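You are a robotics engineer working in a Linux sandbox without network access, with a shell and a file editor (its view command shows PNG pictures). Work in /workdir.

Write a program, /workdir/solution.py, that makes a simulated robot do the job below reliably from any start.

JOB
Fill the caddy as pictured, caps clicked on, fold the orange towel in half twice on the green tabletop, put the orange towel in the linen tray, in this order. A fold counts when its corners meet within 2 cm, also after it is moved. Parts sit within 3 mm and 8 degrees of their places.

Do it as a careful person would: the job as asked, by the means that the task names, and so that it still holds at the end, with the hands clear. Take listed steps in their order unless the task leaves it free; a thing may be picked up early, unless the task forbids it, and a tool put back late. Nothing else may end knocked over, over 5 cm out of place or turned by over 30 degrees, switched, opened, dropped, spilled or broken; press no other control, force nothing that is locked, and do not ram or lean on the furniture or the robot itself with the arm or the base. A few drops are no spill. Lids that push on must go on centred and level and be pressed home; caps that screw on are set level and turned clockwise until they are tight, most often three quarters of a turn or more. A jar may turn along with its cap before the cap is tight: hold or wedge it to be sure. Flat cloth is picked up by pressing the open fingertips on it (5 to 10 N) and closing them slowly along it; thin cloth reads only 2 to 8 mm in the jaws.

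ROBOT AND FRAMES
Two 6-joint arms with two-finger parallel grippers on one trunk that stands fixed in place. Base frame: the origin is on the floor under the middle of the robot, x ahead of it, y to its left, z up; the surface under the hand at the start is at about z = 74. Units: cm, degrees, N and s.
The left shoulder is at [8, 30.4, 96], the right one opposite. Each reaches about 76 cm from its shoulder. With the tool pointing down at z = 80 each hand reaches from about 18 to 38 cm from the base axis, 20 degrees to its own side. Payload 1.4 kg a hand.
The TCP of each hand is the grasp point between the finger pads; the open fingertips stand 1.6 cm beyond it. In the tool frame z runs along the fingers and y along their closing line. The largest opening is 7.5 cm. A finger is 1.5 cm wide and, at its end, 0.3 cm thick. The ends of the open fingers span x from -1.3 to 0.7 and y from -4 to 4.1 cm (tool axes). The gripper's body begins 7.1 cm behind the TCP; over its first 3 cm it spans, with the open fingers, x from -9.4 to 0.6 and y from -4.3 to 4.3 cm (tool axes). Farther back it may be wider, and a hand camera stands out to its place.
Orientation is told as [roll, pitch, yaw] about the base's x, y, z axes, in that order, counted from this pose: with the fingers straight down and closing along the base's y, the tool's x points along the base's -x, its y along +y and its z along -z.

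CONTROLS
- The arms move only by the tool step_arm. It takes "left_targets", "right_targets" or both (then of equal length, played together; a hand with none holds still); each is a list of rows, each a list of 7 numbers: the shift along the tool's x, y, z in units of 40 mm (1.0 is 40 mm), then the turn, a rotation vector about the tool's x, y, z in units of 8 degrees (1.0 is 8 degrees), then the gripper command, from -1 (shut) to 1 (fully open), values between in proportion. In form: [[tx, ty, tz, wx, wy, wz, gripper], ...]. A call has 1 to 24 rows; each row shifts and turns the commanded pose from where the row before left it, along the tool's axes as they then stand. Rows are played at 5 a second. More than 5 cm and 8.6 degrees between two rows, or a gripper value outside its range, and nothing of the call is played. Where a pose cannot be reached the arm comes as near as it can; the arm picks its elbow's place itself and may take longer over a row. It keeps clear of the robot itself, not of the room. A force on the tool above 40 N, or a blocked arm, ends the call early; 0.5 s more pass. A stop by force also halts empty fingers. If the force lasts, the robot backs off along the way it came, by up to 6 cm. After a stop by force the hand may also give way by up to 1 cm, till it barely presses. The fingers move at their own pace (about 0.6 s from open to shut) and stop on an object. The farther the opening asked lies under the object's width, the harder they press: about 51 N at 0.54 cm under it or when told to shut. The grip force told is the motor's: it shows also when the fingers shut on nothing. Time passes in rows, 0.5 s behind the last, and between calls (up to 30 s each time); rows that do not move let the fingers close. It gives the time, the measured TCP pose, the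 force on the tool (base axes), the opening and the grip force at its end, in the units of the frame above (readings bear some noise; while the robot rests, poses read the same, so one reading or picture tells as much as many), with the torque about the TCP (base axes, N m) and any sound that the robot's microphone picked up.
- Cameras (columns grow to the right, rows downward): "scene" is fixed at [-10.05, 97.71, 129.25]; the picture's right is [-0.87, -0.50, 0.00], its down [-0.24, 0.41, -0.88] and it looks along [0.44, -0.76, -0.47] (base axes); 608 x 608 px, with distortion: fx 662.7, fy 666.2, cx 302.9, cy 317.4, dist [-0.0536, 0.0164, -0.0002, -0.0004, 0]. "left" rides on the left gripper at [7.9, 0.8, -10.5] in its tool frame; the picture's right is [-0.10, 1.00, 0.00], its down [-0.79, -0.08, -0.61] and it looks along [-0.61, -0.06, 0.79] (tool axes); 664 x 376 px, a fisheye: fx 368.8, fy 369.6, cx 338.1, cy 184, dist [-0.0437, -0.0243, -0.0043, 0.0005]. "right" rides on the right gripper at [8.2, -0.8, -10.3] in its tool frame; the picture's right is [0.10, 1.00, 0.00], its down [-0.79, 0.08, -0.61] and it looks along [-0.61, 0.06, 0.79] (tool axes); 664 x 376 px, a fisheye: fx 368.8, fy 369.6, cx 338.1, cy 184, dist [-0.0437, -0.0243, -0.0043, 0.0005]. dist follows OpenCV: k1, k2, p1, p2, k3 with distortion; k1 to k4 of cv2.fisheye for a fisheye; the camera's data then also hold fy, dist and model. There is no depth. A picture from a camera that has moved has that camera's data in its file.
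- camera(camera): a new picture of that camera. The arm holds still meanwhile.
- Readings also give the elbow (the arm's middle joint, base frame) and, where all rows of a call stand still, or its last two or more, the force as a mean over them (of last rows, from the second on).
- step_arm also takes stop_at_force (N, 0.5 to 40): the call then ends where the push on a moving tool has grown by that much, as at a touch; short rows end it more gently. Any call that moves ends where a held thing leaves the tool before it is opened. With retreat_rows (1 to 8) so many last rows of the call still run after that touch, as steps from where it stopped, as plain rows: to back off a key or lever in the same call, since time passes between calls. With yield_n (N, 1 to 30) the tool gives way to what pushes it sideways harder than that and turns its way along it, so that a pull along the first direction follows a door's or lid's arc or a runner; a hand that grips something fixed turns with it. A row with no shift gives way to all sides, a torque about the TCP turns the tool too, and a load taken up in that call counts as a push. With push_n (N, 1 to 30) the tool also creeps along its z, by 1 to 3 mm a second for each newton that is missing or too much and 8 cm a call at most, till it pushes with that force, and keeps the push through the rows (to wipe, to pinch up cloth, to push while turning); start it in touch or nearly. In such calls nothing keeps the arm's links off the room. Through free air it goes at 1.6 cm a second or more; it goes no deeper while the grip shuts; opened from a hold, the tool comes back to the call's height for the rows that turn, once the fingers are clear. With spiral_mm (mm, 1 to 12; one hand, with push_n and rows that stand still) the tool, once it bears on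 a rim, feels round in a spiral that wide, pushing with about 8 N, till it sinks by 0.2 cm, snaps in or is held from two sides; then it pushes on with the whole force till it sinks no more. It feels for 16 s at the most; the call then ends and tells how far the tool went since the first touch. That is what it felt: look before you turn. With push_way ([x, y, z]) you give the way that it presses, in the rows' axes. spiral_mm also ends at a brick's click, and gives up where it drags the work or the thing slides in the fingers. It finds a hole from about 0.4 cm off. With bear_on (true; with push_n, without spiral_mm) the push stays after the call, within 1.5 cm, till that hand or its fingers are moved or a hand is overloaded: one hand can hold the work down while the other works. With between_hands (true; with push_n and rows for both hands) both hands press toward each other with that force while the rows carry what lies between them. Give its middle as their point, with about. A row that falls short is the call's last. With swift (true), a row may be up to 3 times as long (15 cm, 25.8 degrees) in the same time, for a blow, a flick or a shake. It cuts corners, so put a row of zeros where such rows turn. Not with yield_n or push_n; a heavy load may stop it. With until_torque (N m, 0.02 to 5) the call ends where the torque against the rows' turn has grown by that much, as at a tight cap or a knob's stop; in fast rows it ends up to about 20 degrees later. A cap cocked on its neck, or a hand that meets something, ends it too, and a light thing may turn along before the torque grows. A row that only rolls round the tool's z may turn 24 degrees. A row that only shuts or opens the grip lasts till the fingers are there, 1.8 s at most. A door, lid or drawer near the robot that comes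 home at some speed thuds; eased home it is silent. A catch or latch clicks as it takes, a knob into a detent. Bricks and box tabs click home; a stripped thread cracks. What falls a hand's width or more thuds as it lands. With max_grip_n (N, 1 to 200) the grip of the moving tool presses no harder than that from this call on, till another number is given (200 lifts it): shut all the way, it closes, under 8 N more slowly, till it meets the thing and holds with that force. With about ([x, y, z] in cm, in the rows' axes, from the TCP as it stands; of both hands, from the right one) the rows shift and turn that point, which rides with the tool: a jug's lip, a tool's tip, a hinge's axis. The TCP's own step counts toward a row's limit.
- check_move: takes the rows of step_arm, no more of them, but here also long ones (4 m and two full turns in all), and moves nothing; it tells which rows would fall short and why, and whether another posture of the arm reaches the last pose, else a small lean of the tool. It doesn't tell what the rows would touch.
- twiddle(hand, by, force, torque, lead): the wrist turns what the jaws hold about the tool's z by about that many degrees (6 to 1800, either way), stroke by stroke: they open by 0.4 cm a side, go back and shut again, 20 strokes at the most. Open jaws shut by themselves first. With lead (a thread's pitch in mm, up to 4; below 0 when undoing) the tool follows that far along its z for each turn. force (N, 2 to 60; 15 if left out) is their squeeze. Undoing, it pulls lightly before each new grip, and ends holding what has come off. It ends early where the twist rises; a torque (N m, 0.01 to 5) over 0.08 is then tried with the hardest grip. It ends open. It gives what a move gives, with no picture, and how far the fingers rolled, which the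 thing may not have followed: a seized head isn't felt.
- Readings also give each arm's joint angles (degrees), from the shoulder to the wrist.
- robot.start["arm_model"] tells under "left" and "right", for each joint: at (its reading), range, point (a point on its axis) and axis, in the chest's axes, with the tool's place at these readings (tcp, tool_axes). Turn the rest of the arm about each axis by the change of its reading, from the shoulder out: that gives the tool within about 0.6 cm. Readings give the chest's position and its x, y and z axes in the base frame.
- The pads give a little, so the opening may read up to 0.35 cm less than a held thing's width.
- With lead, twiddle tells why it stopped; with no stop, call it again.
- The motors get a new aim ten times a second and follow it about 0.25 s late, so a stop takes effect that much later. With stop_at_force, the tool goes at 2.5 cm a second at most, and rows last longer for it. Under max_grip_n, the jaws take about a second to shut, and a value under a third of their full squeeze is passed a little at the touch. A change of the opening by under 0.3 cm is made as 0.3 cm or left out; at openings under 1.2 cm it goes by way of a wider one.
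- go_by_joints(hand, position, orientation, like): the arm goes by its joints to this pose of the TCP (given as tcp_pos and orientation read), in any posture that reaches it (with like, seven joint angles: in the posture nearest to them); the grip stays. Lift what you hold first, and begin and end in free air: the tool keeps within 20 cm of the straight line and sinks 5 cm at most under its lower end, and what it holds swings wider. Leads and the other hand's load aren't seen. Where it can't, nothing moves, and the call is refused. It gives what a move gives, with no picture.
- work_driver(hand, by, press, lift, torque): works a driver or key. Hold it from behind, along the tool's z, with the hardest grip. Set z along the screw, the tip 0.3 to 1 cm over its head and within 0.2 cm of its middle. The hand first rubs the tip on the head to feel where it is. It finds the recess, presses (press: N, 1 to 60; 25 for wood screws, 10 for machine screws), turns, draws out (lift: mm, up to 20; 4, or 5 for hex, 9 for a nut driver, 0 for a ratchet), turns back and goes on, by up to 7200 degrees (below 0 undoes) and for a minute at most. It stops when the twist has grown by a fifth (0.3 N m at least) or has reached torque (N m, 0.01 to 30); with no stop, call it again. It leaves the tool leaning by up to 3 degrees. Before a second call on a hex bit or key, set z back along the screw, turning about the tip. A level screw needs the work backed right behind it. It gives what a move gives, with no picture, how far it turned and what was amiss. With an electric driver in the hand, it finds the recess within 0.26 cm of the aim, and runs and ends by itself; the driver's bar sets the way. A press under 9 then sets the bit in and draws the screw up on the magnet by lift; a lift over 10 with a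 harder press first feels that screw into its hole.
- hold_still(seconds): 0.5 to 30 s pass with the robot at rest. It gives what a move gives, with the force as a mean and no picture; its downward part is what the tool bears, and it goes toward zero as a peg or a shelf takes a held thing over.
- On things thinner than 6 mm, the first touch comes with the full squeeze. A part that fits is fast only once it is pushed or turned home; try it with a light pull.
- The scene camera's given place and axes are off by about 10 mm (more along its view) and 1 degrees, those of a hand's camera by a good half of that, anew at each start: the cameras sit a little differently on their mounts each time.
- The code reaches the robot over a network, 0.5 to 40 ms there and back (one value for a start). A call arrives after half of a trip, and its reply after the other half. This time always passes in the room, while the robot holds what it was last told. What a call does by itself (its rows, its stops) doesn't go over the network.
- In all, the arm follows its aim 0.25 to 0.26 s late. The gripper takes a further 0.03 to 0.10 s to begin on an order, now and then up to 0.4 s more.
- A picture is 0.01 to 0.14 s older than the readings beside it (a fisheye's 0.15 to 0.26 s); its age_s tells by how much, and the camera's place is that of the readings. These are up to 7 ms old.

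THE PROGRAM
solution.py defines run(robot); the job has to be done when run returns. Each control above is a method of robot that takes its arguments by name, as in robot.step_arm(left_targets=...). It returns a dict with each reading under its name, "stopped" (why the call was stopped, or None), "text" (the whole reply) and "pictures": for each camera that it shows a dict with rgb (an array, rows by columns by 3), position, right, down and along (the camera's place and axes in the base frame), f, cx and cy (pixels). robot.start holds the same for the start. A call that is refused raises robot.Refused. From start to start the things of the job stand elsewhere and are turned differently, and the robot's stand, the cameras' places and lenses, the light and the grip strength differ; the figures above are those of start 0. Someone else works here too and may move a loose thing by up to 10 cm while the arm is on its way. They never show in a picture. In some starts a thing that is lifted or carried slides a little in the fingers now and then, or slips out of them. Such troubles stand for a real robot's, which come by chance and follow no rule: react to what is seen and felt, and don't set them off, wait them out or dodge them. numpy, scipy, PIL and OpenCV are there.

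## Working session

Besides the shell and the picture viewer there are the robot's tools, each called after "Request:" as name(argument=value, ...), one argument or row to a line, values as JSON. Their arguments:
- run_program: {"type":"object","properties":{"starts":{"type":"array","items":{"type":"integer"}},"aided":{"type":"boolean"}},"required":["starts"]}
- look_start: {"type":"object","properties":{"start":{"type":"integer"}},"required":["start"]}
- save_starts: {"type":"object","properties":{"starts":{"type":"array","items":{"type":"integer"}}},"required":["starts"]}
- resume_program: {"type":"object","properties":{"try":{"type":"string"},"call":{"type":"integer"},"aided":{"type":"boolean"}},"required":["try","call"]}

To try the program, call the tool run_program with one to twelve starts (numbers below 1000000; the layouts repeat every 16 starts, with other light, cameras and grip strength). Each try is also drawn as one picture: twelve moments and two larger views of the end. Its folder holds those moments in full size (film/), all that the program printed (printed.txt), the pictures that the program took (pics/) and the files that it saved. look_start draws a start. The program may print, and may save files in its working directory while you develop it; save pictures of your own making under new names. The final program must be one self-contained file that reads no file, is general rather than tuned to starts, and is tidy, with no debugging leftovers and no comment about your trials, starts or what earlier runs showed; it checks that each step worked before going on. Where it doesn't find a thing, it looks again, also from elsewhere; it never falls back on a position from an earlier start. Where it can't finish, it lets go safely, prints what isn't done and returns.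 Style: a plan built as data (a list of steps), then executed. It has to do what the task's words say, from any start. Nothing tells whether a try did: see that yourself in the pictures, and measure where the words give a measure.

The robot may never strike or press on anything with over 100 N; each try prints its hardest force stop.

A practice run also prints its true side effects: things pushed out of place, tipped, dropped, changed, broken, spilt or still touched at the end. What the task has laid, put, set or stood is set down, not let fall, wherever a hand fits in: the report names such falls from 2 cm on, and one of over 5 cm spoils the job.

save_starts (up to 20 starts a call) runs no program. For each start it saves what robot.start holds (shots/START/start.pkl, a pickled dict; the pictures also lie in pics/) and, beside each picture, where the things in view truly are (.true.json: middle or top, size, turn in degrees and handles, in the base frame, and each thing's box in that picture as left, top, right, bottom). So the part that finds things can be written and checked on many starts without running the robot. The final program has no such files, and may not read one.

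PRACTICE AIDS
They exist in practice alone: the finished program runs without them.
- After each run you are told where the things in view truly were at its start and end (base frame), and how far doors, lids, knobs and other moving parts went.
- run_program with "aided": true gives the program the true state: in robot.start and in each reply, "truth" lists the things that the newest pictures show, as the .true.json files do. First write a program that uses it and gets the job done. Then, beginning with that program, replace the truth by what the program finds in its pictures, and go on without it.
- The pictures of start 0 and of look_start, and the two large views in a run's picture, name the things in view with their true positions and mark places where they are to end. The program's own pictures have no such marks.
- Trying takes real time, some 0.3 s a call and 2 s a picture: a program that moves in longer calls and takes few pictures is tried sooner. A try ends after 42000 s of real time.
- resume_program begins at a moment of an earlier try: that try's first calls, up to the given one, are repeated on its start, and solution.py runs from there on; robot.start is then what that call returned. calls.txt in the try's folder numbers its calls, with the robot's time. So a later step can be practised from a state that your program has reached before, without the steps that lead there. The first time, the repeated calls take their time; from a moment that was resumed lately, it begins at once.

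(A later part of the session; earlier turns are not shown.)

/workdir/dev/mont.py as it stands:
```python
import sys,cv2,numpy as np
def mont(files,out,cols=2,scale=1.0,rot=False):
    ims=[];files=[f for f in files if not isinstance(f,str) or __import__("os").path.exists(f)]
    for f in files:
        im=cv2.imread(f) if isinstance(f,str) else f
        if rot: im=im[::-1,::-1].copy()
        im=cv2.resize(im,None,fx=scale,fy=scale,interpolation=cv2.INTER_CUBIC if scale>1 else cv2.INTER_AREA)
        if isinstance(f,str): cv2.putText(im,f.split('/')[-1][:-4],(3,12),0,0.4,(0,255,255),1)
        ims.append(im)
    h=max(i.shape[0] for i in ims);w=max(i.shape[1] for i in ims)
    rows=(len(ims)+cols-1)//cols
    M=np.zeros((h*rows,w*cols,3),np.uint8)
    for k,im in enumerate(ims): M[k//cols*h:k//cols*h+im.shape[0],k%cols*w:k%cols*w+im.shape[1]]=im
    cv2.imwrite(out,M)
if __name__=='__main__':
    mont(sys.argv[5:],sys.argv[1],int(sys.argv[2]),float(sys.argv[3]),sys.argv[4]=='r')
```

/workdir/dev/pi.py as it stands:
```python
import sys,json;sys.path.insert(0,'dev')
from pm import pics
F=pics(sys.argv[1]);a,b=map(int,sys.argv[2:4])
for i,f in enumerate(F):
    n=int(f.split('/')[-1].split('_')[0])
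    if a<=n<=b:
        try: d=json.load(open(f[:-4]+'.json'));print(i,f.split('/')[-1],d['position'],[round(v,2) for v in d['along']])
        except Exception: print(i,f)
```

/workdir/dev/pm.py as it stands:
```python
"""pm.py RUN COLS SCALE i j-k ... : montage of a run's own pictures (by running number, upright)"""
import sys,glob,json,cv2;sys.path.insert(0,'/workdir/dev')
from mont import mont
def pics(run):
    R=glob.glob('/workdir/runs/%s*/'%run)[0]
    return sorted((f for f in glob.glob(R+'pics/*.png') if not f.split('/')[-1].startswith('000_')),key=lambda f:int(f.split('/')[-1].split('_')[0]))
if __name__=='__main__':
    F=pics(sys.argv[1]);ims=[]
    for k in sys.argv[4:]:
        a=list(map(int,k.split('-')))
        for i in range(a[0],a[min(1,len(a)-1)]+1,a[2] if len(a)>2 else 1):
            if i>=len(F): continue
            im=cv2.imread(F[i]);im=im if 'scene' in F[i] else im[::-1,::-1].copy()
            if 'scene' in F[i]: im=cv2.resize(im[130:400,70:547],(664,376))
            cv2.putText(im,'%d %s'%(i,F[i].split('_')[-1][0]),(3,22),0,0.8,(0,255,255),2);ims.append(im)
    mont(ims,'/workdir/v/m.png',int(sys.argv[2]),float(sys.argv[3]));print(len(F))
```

```bash
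cd /workdir && python3 dev/pi.py 099_start117 200 400 | cut -c1-120
```

```text
58 202_left.png [50.4, 29.9, 86.72] [0.09, 0.92, -0.39]
59 204_left.png [48.81, 31.36, 85.84] [0.15, 0.86, -0.49]
60 207_left.png [50.31, 30.72, 83.43] [0.08, 0.92, -0.37]
61 210_left.png [48.7, 31.23, 85.79] [0.15, 0.86, -0.49]
62 214_left.png [50.05, 30.65, 83.21] [0.1, 0.9, -0.43]
63 218_left.png [34.06, 43.04, 98.16] [0.73, -0.09, -0.68]
64 220_left.png [32.69, 49.64, 101.85] [0.27, 0.4, -0.88]
65 224_left.png [34.1, 47.67, 102.33] [0.12, 0.39, -0.92]
66 227_left.png [33.04, 49.49, 101.72] [0.26, 0.4, -0.88]
67 229_left.png [29.22, 47.84, 89.21] [0.43, 0.48, -0.76]
68 231_left.png [29.34, 47.55, 86.97] [0.43, 0.48, -0.76]
69 237_left.png [32.74, 49.56, 102.01] [0.26, 0.4, -0.88]
70 239_left.png [31.24, 51.3, 91.96] [0.28, 0.21, -0.94]
71 241_left.png [31.37, 51.47, 89.95] [0.3, 0.22, -0.93]
72 249_left.png [36.79, 32.9, 97.29] [-0.01, 0.84, -0.54]
73 251_left.png [28.04, 45.71, 86.42] [0.5, 0.64, -0.58]
74 253_left.png [28.1, 45.4, 84.18] [0.5, 0.64, -0.58]
75 258_left.png [34.07, 47.89, 102.44] [0.12, 0.39, -0.91]
76 261_left.png [32.61, 47.36, 91.01] [0.19, 0.52, -0.84]
77 263_left.png [32.41, 47.33, 88.53] [0.19, 0.52, -0.84]
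78 268_left.png [32.7, 49.58, 101.99] [0.26, 0.4, -0.88]
79 270_left.png [29.24, 47.8, 89.34] [0.42, 0.48, -0.77]
80 272_left.png [29.27, 47.51, 86.96] [0.42, 0.49, -0.77]
81 280_left.png [32.77, 49.51, 102.12] [0.27, 0.4, -0.88]
82 282_left.png [31.24, 51.39, 91.92] [0.29, 0.21, -0.94]
83 284_left.png [31.37, 51.47, 89.96] [0.3, 0.21, -0.93]
84 291_left.png [36.77, 32.9, 97.22] [-0.01, 0.84, -0.55]
85 293_left.png [27.98, 45.58, 86.54] [0.49, 0.64, -0.58]
86 295_left.png [28.31, 45.49, 84.11] [0.5, 0.64, -0.58]
87 300_left.png [33.92, 47.81, 102.6] [0.12, 0.38, -0.91]
88 302_left.png [32.61, 47.31, 90.89] [0.19, 0.52, -0.83]
89 305_left.png [32.44, 47.36, 88.52] [0.19, 0.52, -0.84]
90 310_left.png [37.49, 22.81, 94.16] [0.01, 0.96, -0.28]
91 313_left.png [16.64, 46.85, 100.25] [0.71, 0.19, -0.68]
92 314_scene.png [-0.75, 104.53, 117.91] [0.49, -0.77, -0.42]
93 316_left.png [22.86, 61.49, 99.4] [0.28, -0.76, -0.59]
94 318_left.png [27.3, 30.58, 107.03] [0.53, -0.09, -0.84]
95 320_left.png [14.42, 24.09, 102.24] [0.55, -0.24, -0.8]
96 322_left.png [14.78, 39.51, 95.24] [0.48, -0.78, -0.41]
97 324_left.png [21.84, 33.55, 84.1] [0.36, -0.84, -0.41]
98 326_left.png [22.19, 33.76, 81.83] [0.37, -0.84, -0.41]
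99 330_left.png [22.18, 33.87, 84.9] [0.38, -0.83, -0.41]
100 333_left.png [50.22, 23.21, 86.78] [0.08, 0.92, -0.39]
101 335_left.png [48.39, 24.6, 85.17] [0.18, 0.88, -0.43]
102 338_left.png [50.12, 23.76, 82.9] [0.09, 0.92, -0.39]
103 342_left.png [34.14, 36.51, 98.17] [0.73, -0.08, -0.68]
104 345_left.png [15.69, 40.38, 97.46] [0.8, 0.05, -0.6]
105 347_left.png [19.15, 41.71, 91.31] [0.8, 0.06, -0.6]
106 349_left.png [19.41, 41.75, 87.71] [0.8, 0.03, -0.6]
107 353_left.png [19.48, 42.0, 90.8] [0.8, 0.04, -0.6]
108 355_left.png [41.29, 48.02, 92.82] [0.81, 0.03, -0.58]
109 357_left.png [39.73, 48.23, 89.0] [0.88, 0.05, -0.48]
110 360_left.png [41.52, 48.62, 90.32] [0.78, 0.04, -0.62]
111 363_left.png [40.2, 48.2, 90.31] [0.84, 0.04, -0.55]
112 367_left.png [41.54, 48.3, 90.53] [0.77, 0.04, -0.64]
113 370_left.png [40.21, 48.36, 90.45] [0.83, 0.04, -0.55]
114 373_left.png [41.24, 48.45, 89.99] [0.8, 0.05, -0.6]
115 376_left.png [39.92, 48.36, 89.83] [0.85, 0.04, -0.52]
116 379_left.png [41.3, 48.32, 88.37] [0.81, 0.03, -0.59]
117 384_left.png [36.24, 48.94, 98.1] [0.73, -0.1, -0.67]
118 386_left.png [27.13, 36.54, 98.46] [0.63, -0.41, -0.66]
119 389_left.png [34.41, 34.02, 89.35] [0.62, -0.41, -0.67]
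120 391_left.png [34.5, 34.28, 85.93] [0.63, -0.4, -0.67]
121 394_left.png [34.53, 34.34, 88.95] [0.63, -0.41, -0.66]
122 396_left.png [44.89, 33.18, 84.15] [0.95, -0.11, -0.3]
123 398_left.png [45.15, 33.34, 82.63] [0.95, -0.1, -0.29]
```

```bash
cd /workdir && python3 dev/pm.py 099_start117 4 0.55 3-8 52 53 63-68 92 96
```

```text
201
```

View /workdir/v/m.png

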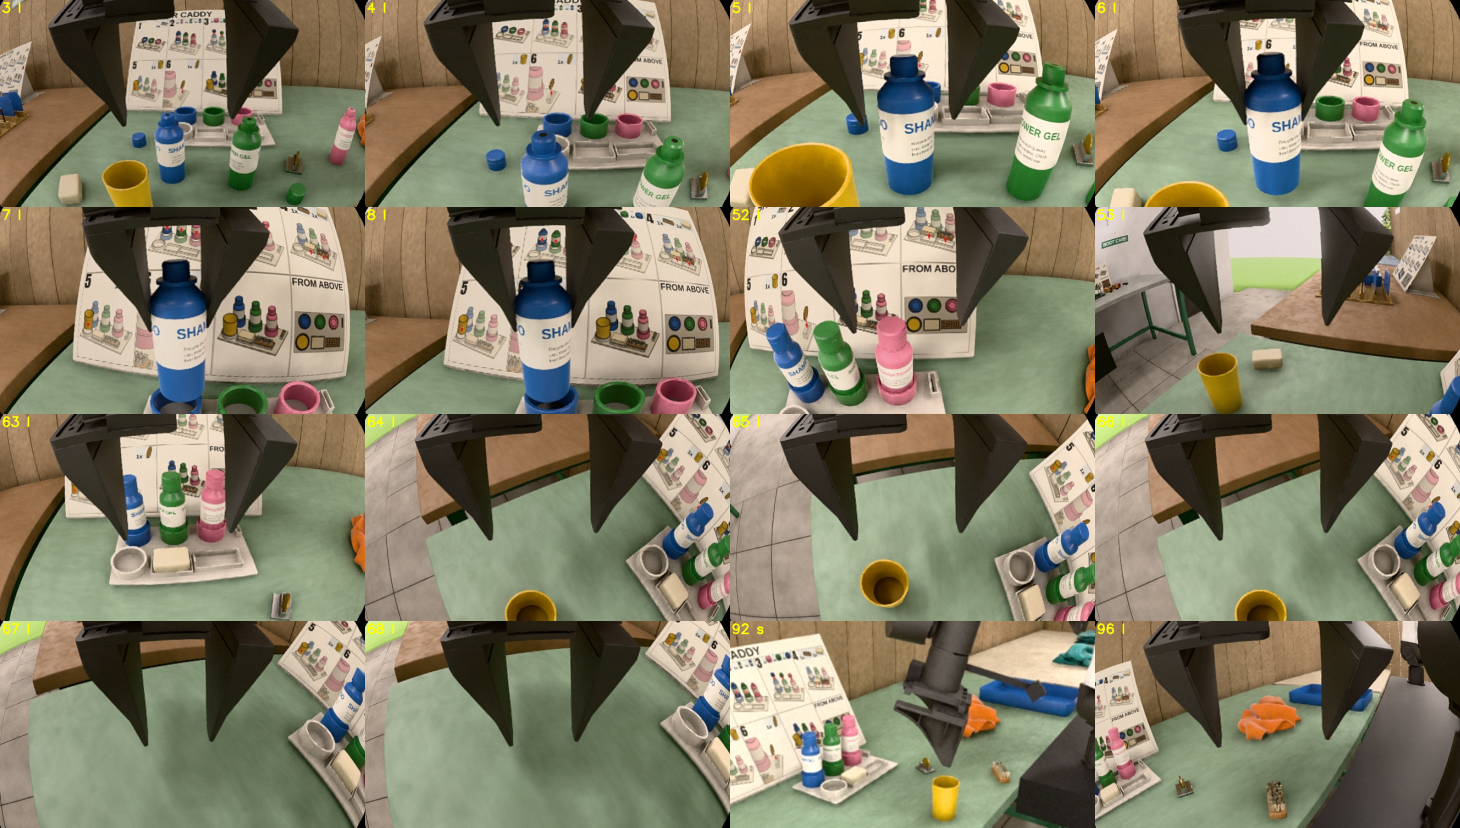

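```bash
cd /workdir && cmp solution.py dev/solution_099.py && echo same && wc -l solution.py src/*.py && ls runs | tail -15
```

```text
same
  2821 solution.py
   138 src/10_geometry.py
   357 src/20_arm.py
   311 src/30_vision.py
   116 src/35_things.py
   294 src/40_scene.py
   194 src/50_reach.py
   408 src/60_parts.py
   198 src/70_cloth.py
   147 src/75_hands.py
    50 src/78_bench.py
   562 src/80_towel.py
    68 src/90_plan.py
  5664 total
098_start24
098_start5
098_start7
099_start117
099_start121
099_start127
099_start128
099_start129
099_start130
099_start131
099_start132
099_start133
099_start134
099_start135
099_start136
```

```bash
cd /workdir && cat src/40_scene.py
```

```text
# ---------------------------------------------------------------- where things are

def depth_in(region):
    """How far each cell of a map lies inside a region."""
    return ndimage.distance_transform_edt(region) - ndimage.distance_transform_edt(~region) + 0.5 - region


class Scene:
    """A Kalman filter over both arms' errors and the spots of the things on the table, and maps of the table and the towel."""

    MAP = lattice((0, 90), (-80, 80), (TABLE_Z, TABLE_Z), 1.0).reshape(161, 91, 3)

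    def __init__(self, rig):
        self.rig, self.things = rig, job_things()
        self.caddy, self.tray = self.things["caddy"], self.things["tray"]
        self.bare, self.cloth, size = np.zeros(self.MAP.shape[:2], bool), np.full(self.MAP.shape[:2], 0.4), len(Arm.ERRORS)
        self.mean = np.r_[Arm.ERRORS, Arm.ERRORS, np.zeros(3 * len(self.things))]
        self.cov = np.diag(np.r_[Arm.SPREADS, Arm.SPREADS, np.ones(3 * len(self.things))] ** 2)
        for i, arm in enumerate(rig.arms):
            arm.index, arm.errors = np.arange(size) + i * size, self.mean[i * size:(i + 1) * size]
        for i, thing in enumerate(self.things.values()):
            first = 2 * size + 3 * i
            thing.index, thing.spot = np.arange(3) + first, self.mean[first:first + 3]

    def look(self, arm):
        """A new picture from a hand's camera, with that hand's fingers masked."""
        view = View(self.rig.robot.camera(camera=arm.name)["pictures"][arm.name])
        local, kept = arm.index[15:], math.exp(-arm.travelled / 45)
        self.mean[local] *= kept
        self.cov[local] *= kept
        self.cov[:, local] *= kept
        self.cov[local, local] += (1 - kept ** 2) * Arm.SPREADS[15:] ** 2
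        view.arm, view.pose, arm.travelled = arm, arm.camera(), 0.0
        fingers = finger_shape(round(max(arm.width, 0.0), 2))
        if arm.width > 3 and not self.held_by(arm):
            self.measure_fingers(view, fingers)
        robot = view.cover(fingers, arm.pose(), 5) | view.facing(FURNITURE[:1])
        view.labels[robot & view.showing(1 << DARK | 1 << GREY)] = UNSEEN
        view.labels[view.cover(fingers, arm.pose(), 1)] = UNSEEN
        steep = np.linalg.norm(self.MAP - view.eye, axis=2) < 2 * (view.eye[2] - TABLE_Z)
        lying, shown = all(hand.width > 3 for hand in self.rig.arms), view.labels_at(view.project(self.MAP))
        plain = steep & view.showing(1 << TABLE | lying << ORANGE, shown)
        self.bare |= plain
        self.cloth += 0.4 * plain * ((shown == ORANGE) - self.cloth)
        return view

    def reader(self, values):
        """A function that reads a map at points."""
        return lambda points: ndimage.map_coordinates(values, np.moveaxis(points - self.MAP[0, 0], -1, 0)[1::-1], order=1, mode="nearest")

    def off_towel(self):
        """A function that tells how far points lie outside the towel."""
        covered = ndimage.binary_opening(self.cloth > 0.6, np.ones((4, 4)))
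        return self.reader(depth_in(~covered) if covered.any() else np.full(covered.shape, 99.0))

    def room(self, without=None):
        """A function that tells how far points lie inside the bare table, with one thing thought away."""
        gaps = depth_in(ndimage.binary_fill_holes(ndimage.binary_opening(self.bare, np.ones((5, 5)))))
        for thing in self.things.values():
            if thing.found and thing.holder is None and thing is not without:
                local = apply(inverse(thing.pose()), self.MAP.reshape(-1, 3))
                gaps = np.min([gaps] + [piece.gap(local - 9 * UP).reshape(gaps.shape) for piece in thing.shape[:2]], axis=0)
        return self.reader(gaps)

    def held_by(self, arm):
        return [thing for thing in self.things.values() if thing.holder is arm]

    def rates(self, view, where, index):
        """How the pose at which something appears in a picture changes with the state."""
        H, seen = np.zeros((6, len(self.mean))), where()
        for i in np.r_[view.arm.index, index].astype(int):
            self.mean[i] += 0.01
            H[:, i] = difference(view.pose @ inverse(view.arm.camera()) @ where(), seen) / 0.01
            self.mean[i] -= 0.01
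        return H

    def correct(self, view, H, spread, step, information):
        """Take in a fitted pose, which lies a step from the expected one."""
        prior = np.linalg.inv(spread)
        gain = self.cov @ H.T @ prior
        self.mean += gain @ step
        self.cov -= gain @ (spread - np.linalg.inv(prior + information)) @ gain.T
        view.pose = view.arm.camera()

    def measure_fingers(self, view, fingers):
        tool, H = view.arm.pose(), self.rates(view, view.arm.pose, [])
        spread = H @ self.cov @ H.T + np.linalg.inv(stiffness(0.12, 0.5))
        reach = 40 if spread[0, 0] > 0.1 else 10
        fit = fit_outline(view, fingers, tool, np.linalg.inv(spread), reach=reach, against_dark=True)
        if fit.good(35, 0.5):
            self.correct(view, H, spread, difference(fit.pose, tool), fit.information)

    def spread_of(self, view, thing):
        """The rates of a thing's apparent pose, and its covariance."""
        base = thing
        while isinstance(base.holder, Thing):
            base = base.holder
        H = self.rates(view, thing.pose, base.index)
        sight, size = thing.pose()[:3, 3] - view.eye, 2 * max(piece.radius for piece in thing.shape)
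        noise = np.linalg.inv(stiffness(0.03, 0.25 + 5 / size) if base is thing else stiffness(0.15, 2.5))
        noise[:3, :3] += np.outer(sight, sight) * (0.004 + 0.001 * norm(sight) / size) ** 2
        return H, H @ self.cov @ H.T + noise

    def around(self, view, thing):
        """The other things that may hide a part of this one."""
        middle = apply(thing.pose(), (0, 0, thing.height / 2))
        reach = max(piece.radius for piece in thing.shape) + 7
        return [(other.shape, other.pose()) for other in self.things.values() if other.found and other is not thing
                and norm(cross(other.pose()[:3, 3] - middle, unit(middle - view.eye))) < reach + 8 * other.large]

    def forget(self, thing, spot, shift=3.0, turn=15.0):
        """Start a thing's spot afresh."""
        thing.spot[:] = spot
        self.cov[thing.index] = self.cov[:, thing.index] = 0
        self.cov[thing.index, thing.index] = vec(shift, shift, turn) ** 2

    def measure(self, view, thing, start=None, share=0.6):
        """Fit a thing's outline from where it is expected, or from another start. Returns the fit, if it is sound."""
        expected = thing.pose()
        if not view.inside(view.project(apply(expected, (0, 0, thing.height / 2))), -25 - 20 * thing.height - 200 * thing.large):
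            return None
        H, spread = self.spread_of(view, thing)
        prior, others = np.linalg.inv(spread), self.around(view, thing)
        fit = fit_outline(view, thing.shape, expected if start is None else start, prior, others,
                          reach=10, centre=expected)
        step = difference(fit.pose, expected)
        inner = view.cover(thing.shape, fit.pose, -2) & (view.labels != UNSEEN)
        for shape, place in others:
            if norm(place[:3, 3] - view.eye) < norm(expected[:3, 3] - view.eye) + 4 and shape is not CADDY:
                inner &= ~view.cover(shape, place)
        filled = view.showing(thing.colours)[inner].sum() / max(inner.sum(), 1)
        enough = 0.4 * len(outline(view, thing.shape, fit.pose, others, whole=True)[0])
        surprise = step @ prior @ step
        glimpsed = start is None and thing.found and fit.good(30, 0.75) and surprise < 20
        if not (glimpsed or fit.good(max(12, min(enough, 110)), share)) or filled < 0.7 or surprise > 40:
            return None
        self.correct(view, H, spread, step, fit.information)
        return fit

    def find(self, view, thing, roam=0.0):
        """Look for a loose thing where it is expected, then round about. One that was moved gets a new spot."""
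        doubt = 0.0
        if thing.found:
            doubt = math.sqrt(np.trace(self.spread_of(view, thing)[1][:2, :2]))
            if doubt < 1.2 and self.measure(view, thing, share=0.7):
                return True
            centre, reach = thing.spot.copy(), max(roam, 1.5 + 3 * doubt)
        else:
            centre, reach = view.on_level(view.centre, TABLE_Z), 45.0
        old = self.mean.copy(), self.cov.copy()
        spots = self.candidates(view, thing, centre, reach)
        if doubt > 1.2 and thing.large:
            spots += sorted(centre + lattice((-6, 6), (-6, 6), (0, 0), 1.5), key=lambda spot: norm(spot - centre))
        for spot in spots:
            spot[2] = thing.spot[2] + wrap(spot[2] - thing.spot[2], thing.period or 1e-6)
            if thing.found and self.measure(view, thing, on_table(*spot)):
                return True
        for spot in spots if not thing.found or (roam and doubt < 1.2) else []:
            self.forget(thing, spot)
            if self.measure(view, thing, share=0.68):
                thing.put_on(None, None)
                return True
            self.mean[:], self.cov = old[0], old[1].copy()
        thing.hints += [] if thing.found else spots[:2]
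        return False

    def in_plain_sight(self, view, thing):
        """Whether nearly all of a thing would show in a picture."""
        points = np.vstack([piece.corners[::5] for piece in thing.shape])
        eye_level = norm(thing.pose()[:3, 3] - view.eye)
        mask = view.labels == UNSEEN
        for shape, place in self.around(view, thing):
            if norm(place[:3, 3] - view.eye) < eye_level + 3 and shape is not CADDY:
                mask = mask | view.cover(shape, place)
        pixels = view.project(apply(thing.pose(), points))
        hidden = view.sample(mask.astype(np.float32), pixels[None]).ravel() > 0
        return eye_level < 48 and (view.inside(pixels, 4) & ~hidden).mean() > 0.9

    def candidates(self, view, thing, centre, reach):
        if thing is self.tray:
            return search(view, TRAY, centre, reach, np.arange(-90, 90, 8), 0.9)
        if thing is not self.caddy:
            yaws = np.arange(0, thing.period or 1, 10)
            return [spot for spot in search(view, thing.rough, centre, reach, yaws) if self.may_lie_at(spot)]
        rings = [(vec(*RINGS[name]), spot[:2]) for name, colour in COLOURS.items()
                 for spot in search(view, ring_shape(colour), centre, reach + 8, [0], 0.4)]
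        pairs = []
        for (a, seen_a), (b, seen_b) in itertools.combinations(rings, 2):
            if norm(a - b) > 1 and abs(norm(seen_a - seen_b) / norm(a - b) - 1) < 0.17:
                yaw = bearing(seen_a - seen_b) - bearing(a - b)
                pairs.append((-norm(a - b), vec(*((seen_a + seen_b) / 2 - turn_z(yaw)[:2, :2] @ (a + b) / 2), yaw)))
        return [spot for _, spot in sorted(pairs, key=lambda pair: pair[0])][:5]

    def may_lie_at(self, spot):
        """Loose things lie between the robot and the picture board, whose drawings are not to be taken for them."""
        x, y, _ = apply(inverse(self.caddy.pose()), (*spot[:2], TABLE_Z))
        return self.caddy.found and spot[0] > 12 and -34 < x < 8.5 and -50 < y < 30

    def update(self, view, wanted=None):
        """Find or refresh the loose things in a picture: the large ones, then with those masked the small ones."""
        seen, things = set(), list(self.things.values())
        for group in [things[:5]] + [[thing] for thing in things[5:]]:
            for thing in group:
                if thing.holder is None and thing.name != "coin" and (thing is not self.tray or view.arm is self.rig.right):
                    if self.follow(view, thing, thing is wanted):
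                        seen.add(thing)
                elif thing.seated and thing.name.endswith("bottle") and self.measure(view, thing, share=0.7):
                    seen.add(thing)
            for thing in group:
                if thing.found:
                    self.mask(view, thing)
        return seen

    def follow(self, view, thing, wanted):
        """Find a loose thing. It is given up where the table is bare, or where its outline keeps failing to fit.

        One that has strayed may have fallen over.
        """
        due = thing.found and self.in_plain_sight(view, thing)
        seen = self.find(view, thing, 14.0 if due or wanted else 0.0)
        if thing.strayed and not thing.found and thing.tipping is not None:
            thing.tip(not thing.tipped)
            seen = self.find(view, thing)
            thing.tip(seen and thing.tipped)
        thing.misfits = 0 if seen else thing.misfits + due
        if due and not seen and (self.shows_table(view, thing) or (thing.misfits >= 3 and (wanted or thing.height < 4))):
            thing.lose()
        return seen

    def mask(self, view, thing):
        """Blank a thing out of a picture, but for what stands before it."""
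        T, own = thing.pose(), np.zeros(view.labels.shape, bool)
        for colours in {piece.colours for piece in thing.shape}:
            own |= view.cover([piece for piece in thing.shape if piece.colours == colours], T, 2) & view.showing(colours or thing.colours)
        for shape, place in self.around(view, thing):
            if norm(place[:3, 3] - view.eye) < norm(T[:3, 3] - view.eye) + 6 * (thing is self.caddy) and shape is not CADDY:
                own &= ~view.cover(shape, place, 3)
        view.labels[own] = UNSEEN

    def glance(self):
        """Take hints of where missing things may be from the room's camera."""
        view = View(self.rig.robot.camera(camera="scene")["pictures"]["scene"])
        for thing in self.things.values():
            if thing.found:
                self.mask(view, thing)
        for thing in self.things.values():
            if not thing.found and thing.holder is None and thing is not self.tray:
                thing.hints += self.candidates(view, thing, vec(40, 25), 45.0)[:2]

    def shows_table(self, view, thing):
        """Whether there is bare table where a thing should surely be."""
        sure = np.trace(self.spread_of(view, thing)[1][:2, :2]) < 0.5
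        return sure and (view.labels[view.cover(thing.shape, thing.pose())] == TABLE).mean() > 0.7

    def refit(self, view, thing, about, prior):
        """The pose of a thing that may be off the table, fitted about one of its points, or None."""
        others, expected = self.around(view, thing), thing.pose()
        if thing.name == "soap":
            view = copy.copy(view)
            white = view.cover(CADDY, self.caddy.pose(), 3) & view.showing(self.things["soap"].colours)
            beside = white & ~view.cover(thing.shape, expected, 10)
            if beside.sum() > 300:
                plain = white & (cv2.blur(view.creamy, (3, 3)) < np.median(view.creamy[beside]) + 0.2)
                view.labels = np.where(plain, OTHER, view.labels)
            others = [([piece.painted(OTHER) for piece in shape] if shape is CADDY else shape, T) for shape, T in others]
        shape = [piece.moved(pose(-about)) for piece in thing.shape]
        if thing.name == "brush":
            shape[1] = shape[1].painted(WOOD, YELLOW, ORANGE, OTHER)
        for reach in (12, 30):
            fit = fit_outline(view, shape, expected @ pose(about), prior, others, reach=reach)
            if fit.good(12, 0.55):
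                return fit.pose @ pose(-about)
        return None

    def measure_held(self, view, thing):
        """Refit how a thing sits in the fingers. Returns whether it showed."""
        tool = view.arm.pose()
        axes = np.kron(np.eye(2), tool[:3, :3])
        prior = axes @ stiffness((0.3, 0.1, 0.3), (1.5, 4, 0.7 if thing.period else 2)) @ axes.T
        seen = self.refit(view, thing, apply(inverse(thing.offset), PAD), prior)
        if seen is not None:
            thing.offset = inverse(tool) @ seen
        return seen is not None

    def measure_seated(self, view, thing):
        """Refit how a thing sits on another. Returns whether it showed."""
        if thing.name == "brush":
            wood = view.showing(1 << WOOD | 1 << YELLOW | 1 << ORANGE)
            inside, around = (wood & view.cover(thing.shape[1:], thing.pose(), grow) for grow in (3, 25))
            return inside.sum() > max(150, 0.9 * around.sum())
        seen = self.refit(view, thing, vec(0, 0, thing.height / 2), stiffness(0.25, 5))
        if seen is not None:
            thing.offset = inverse(thing.holder.pose()) @ seen
        return seen is not None
```

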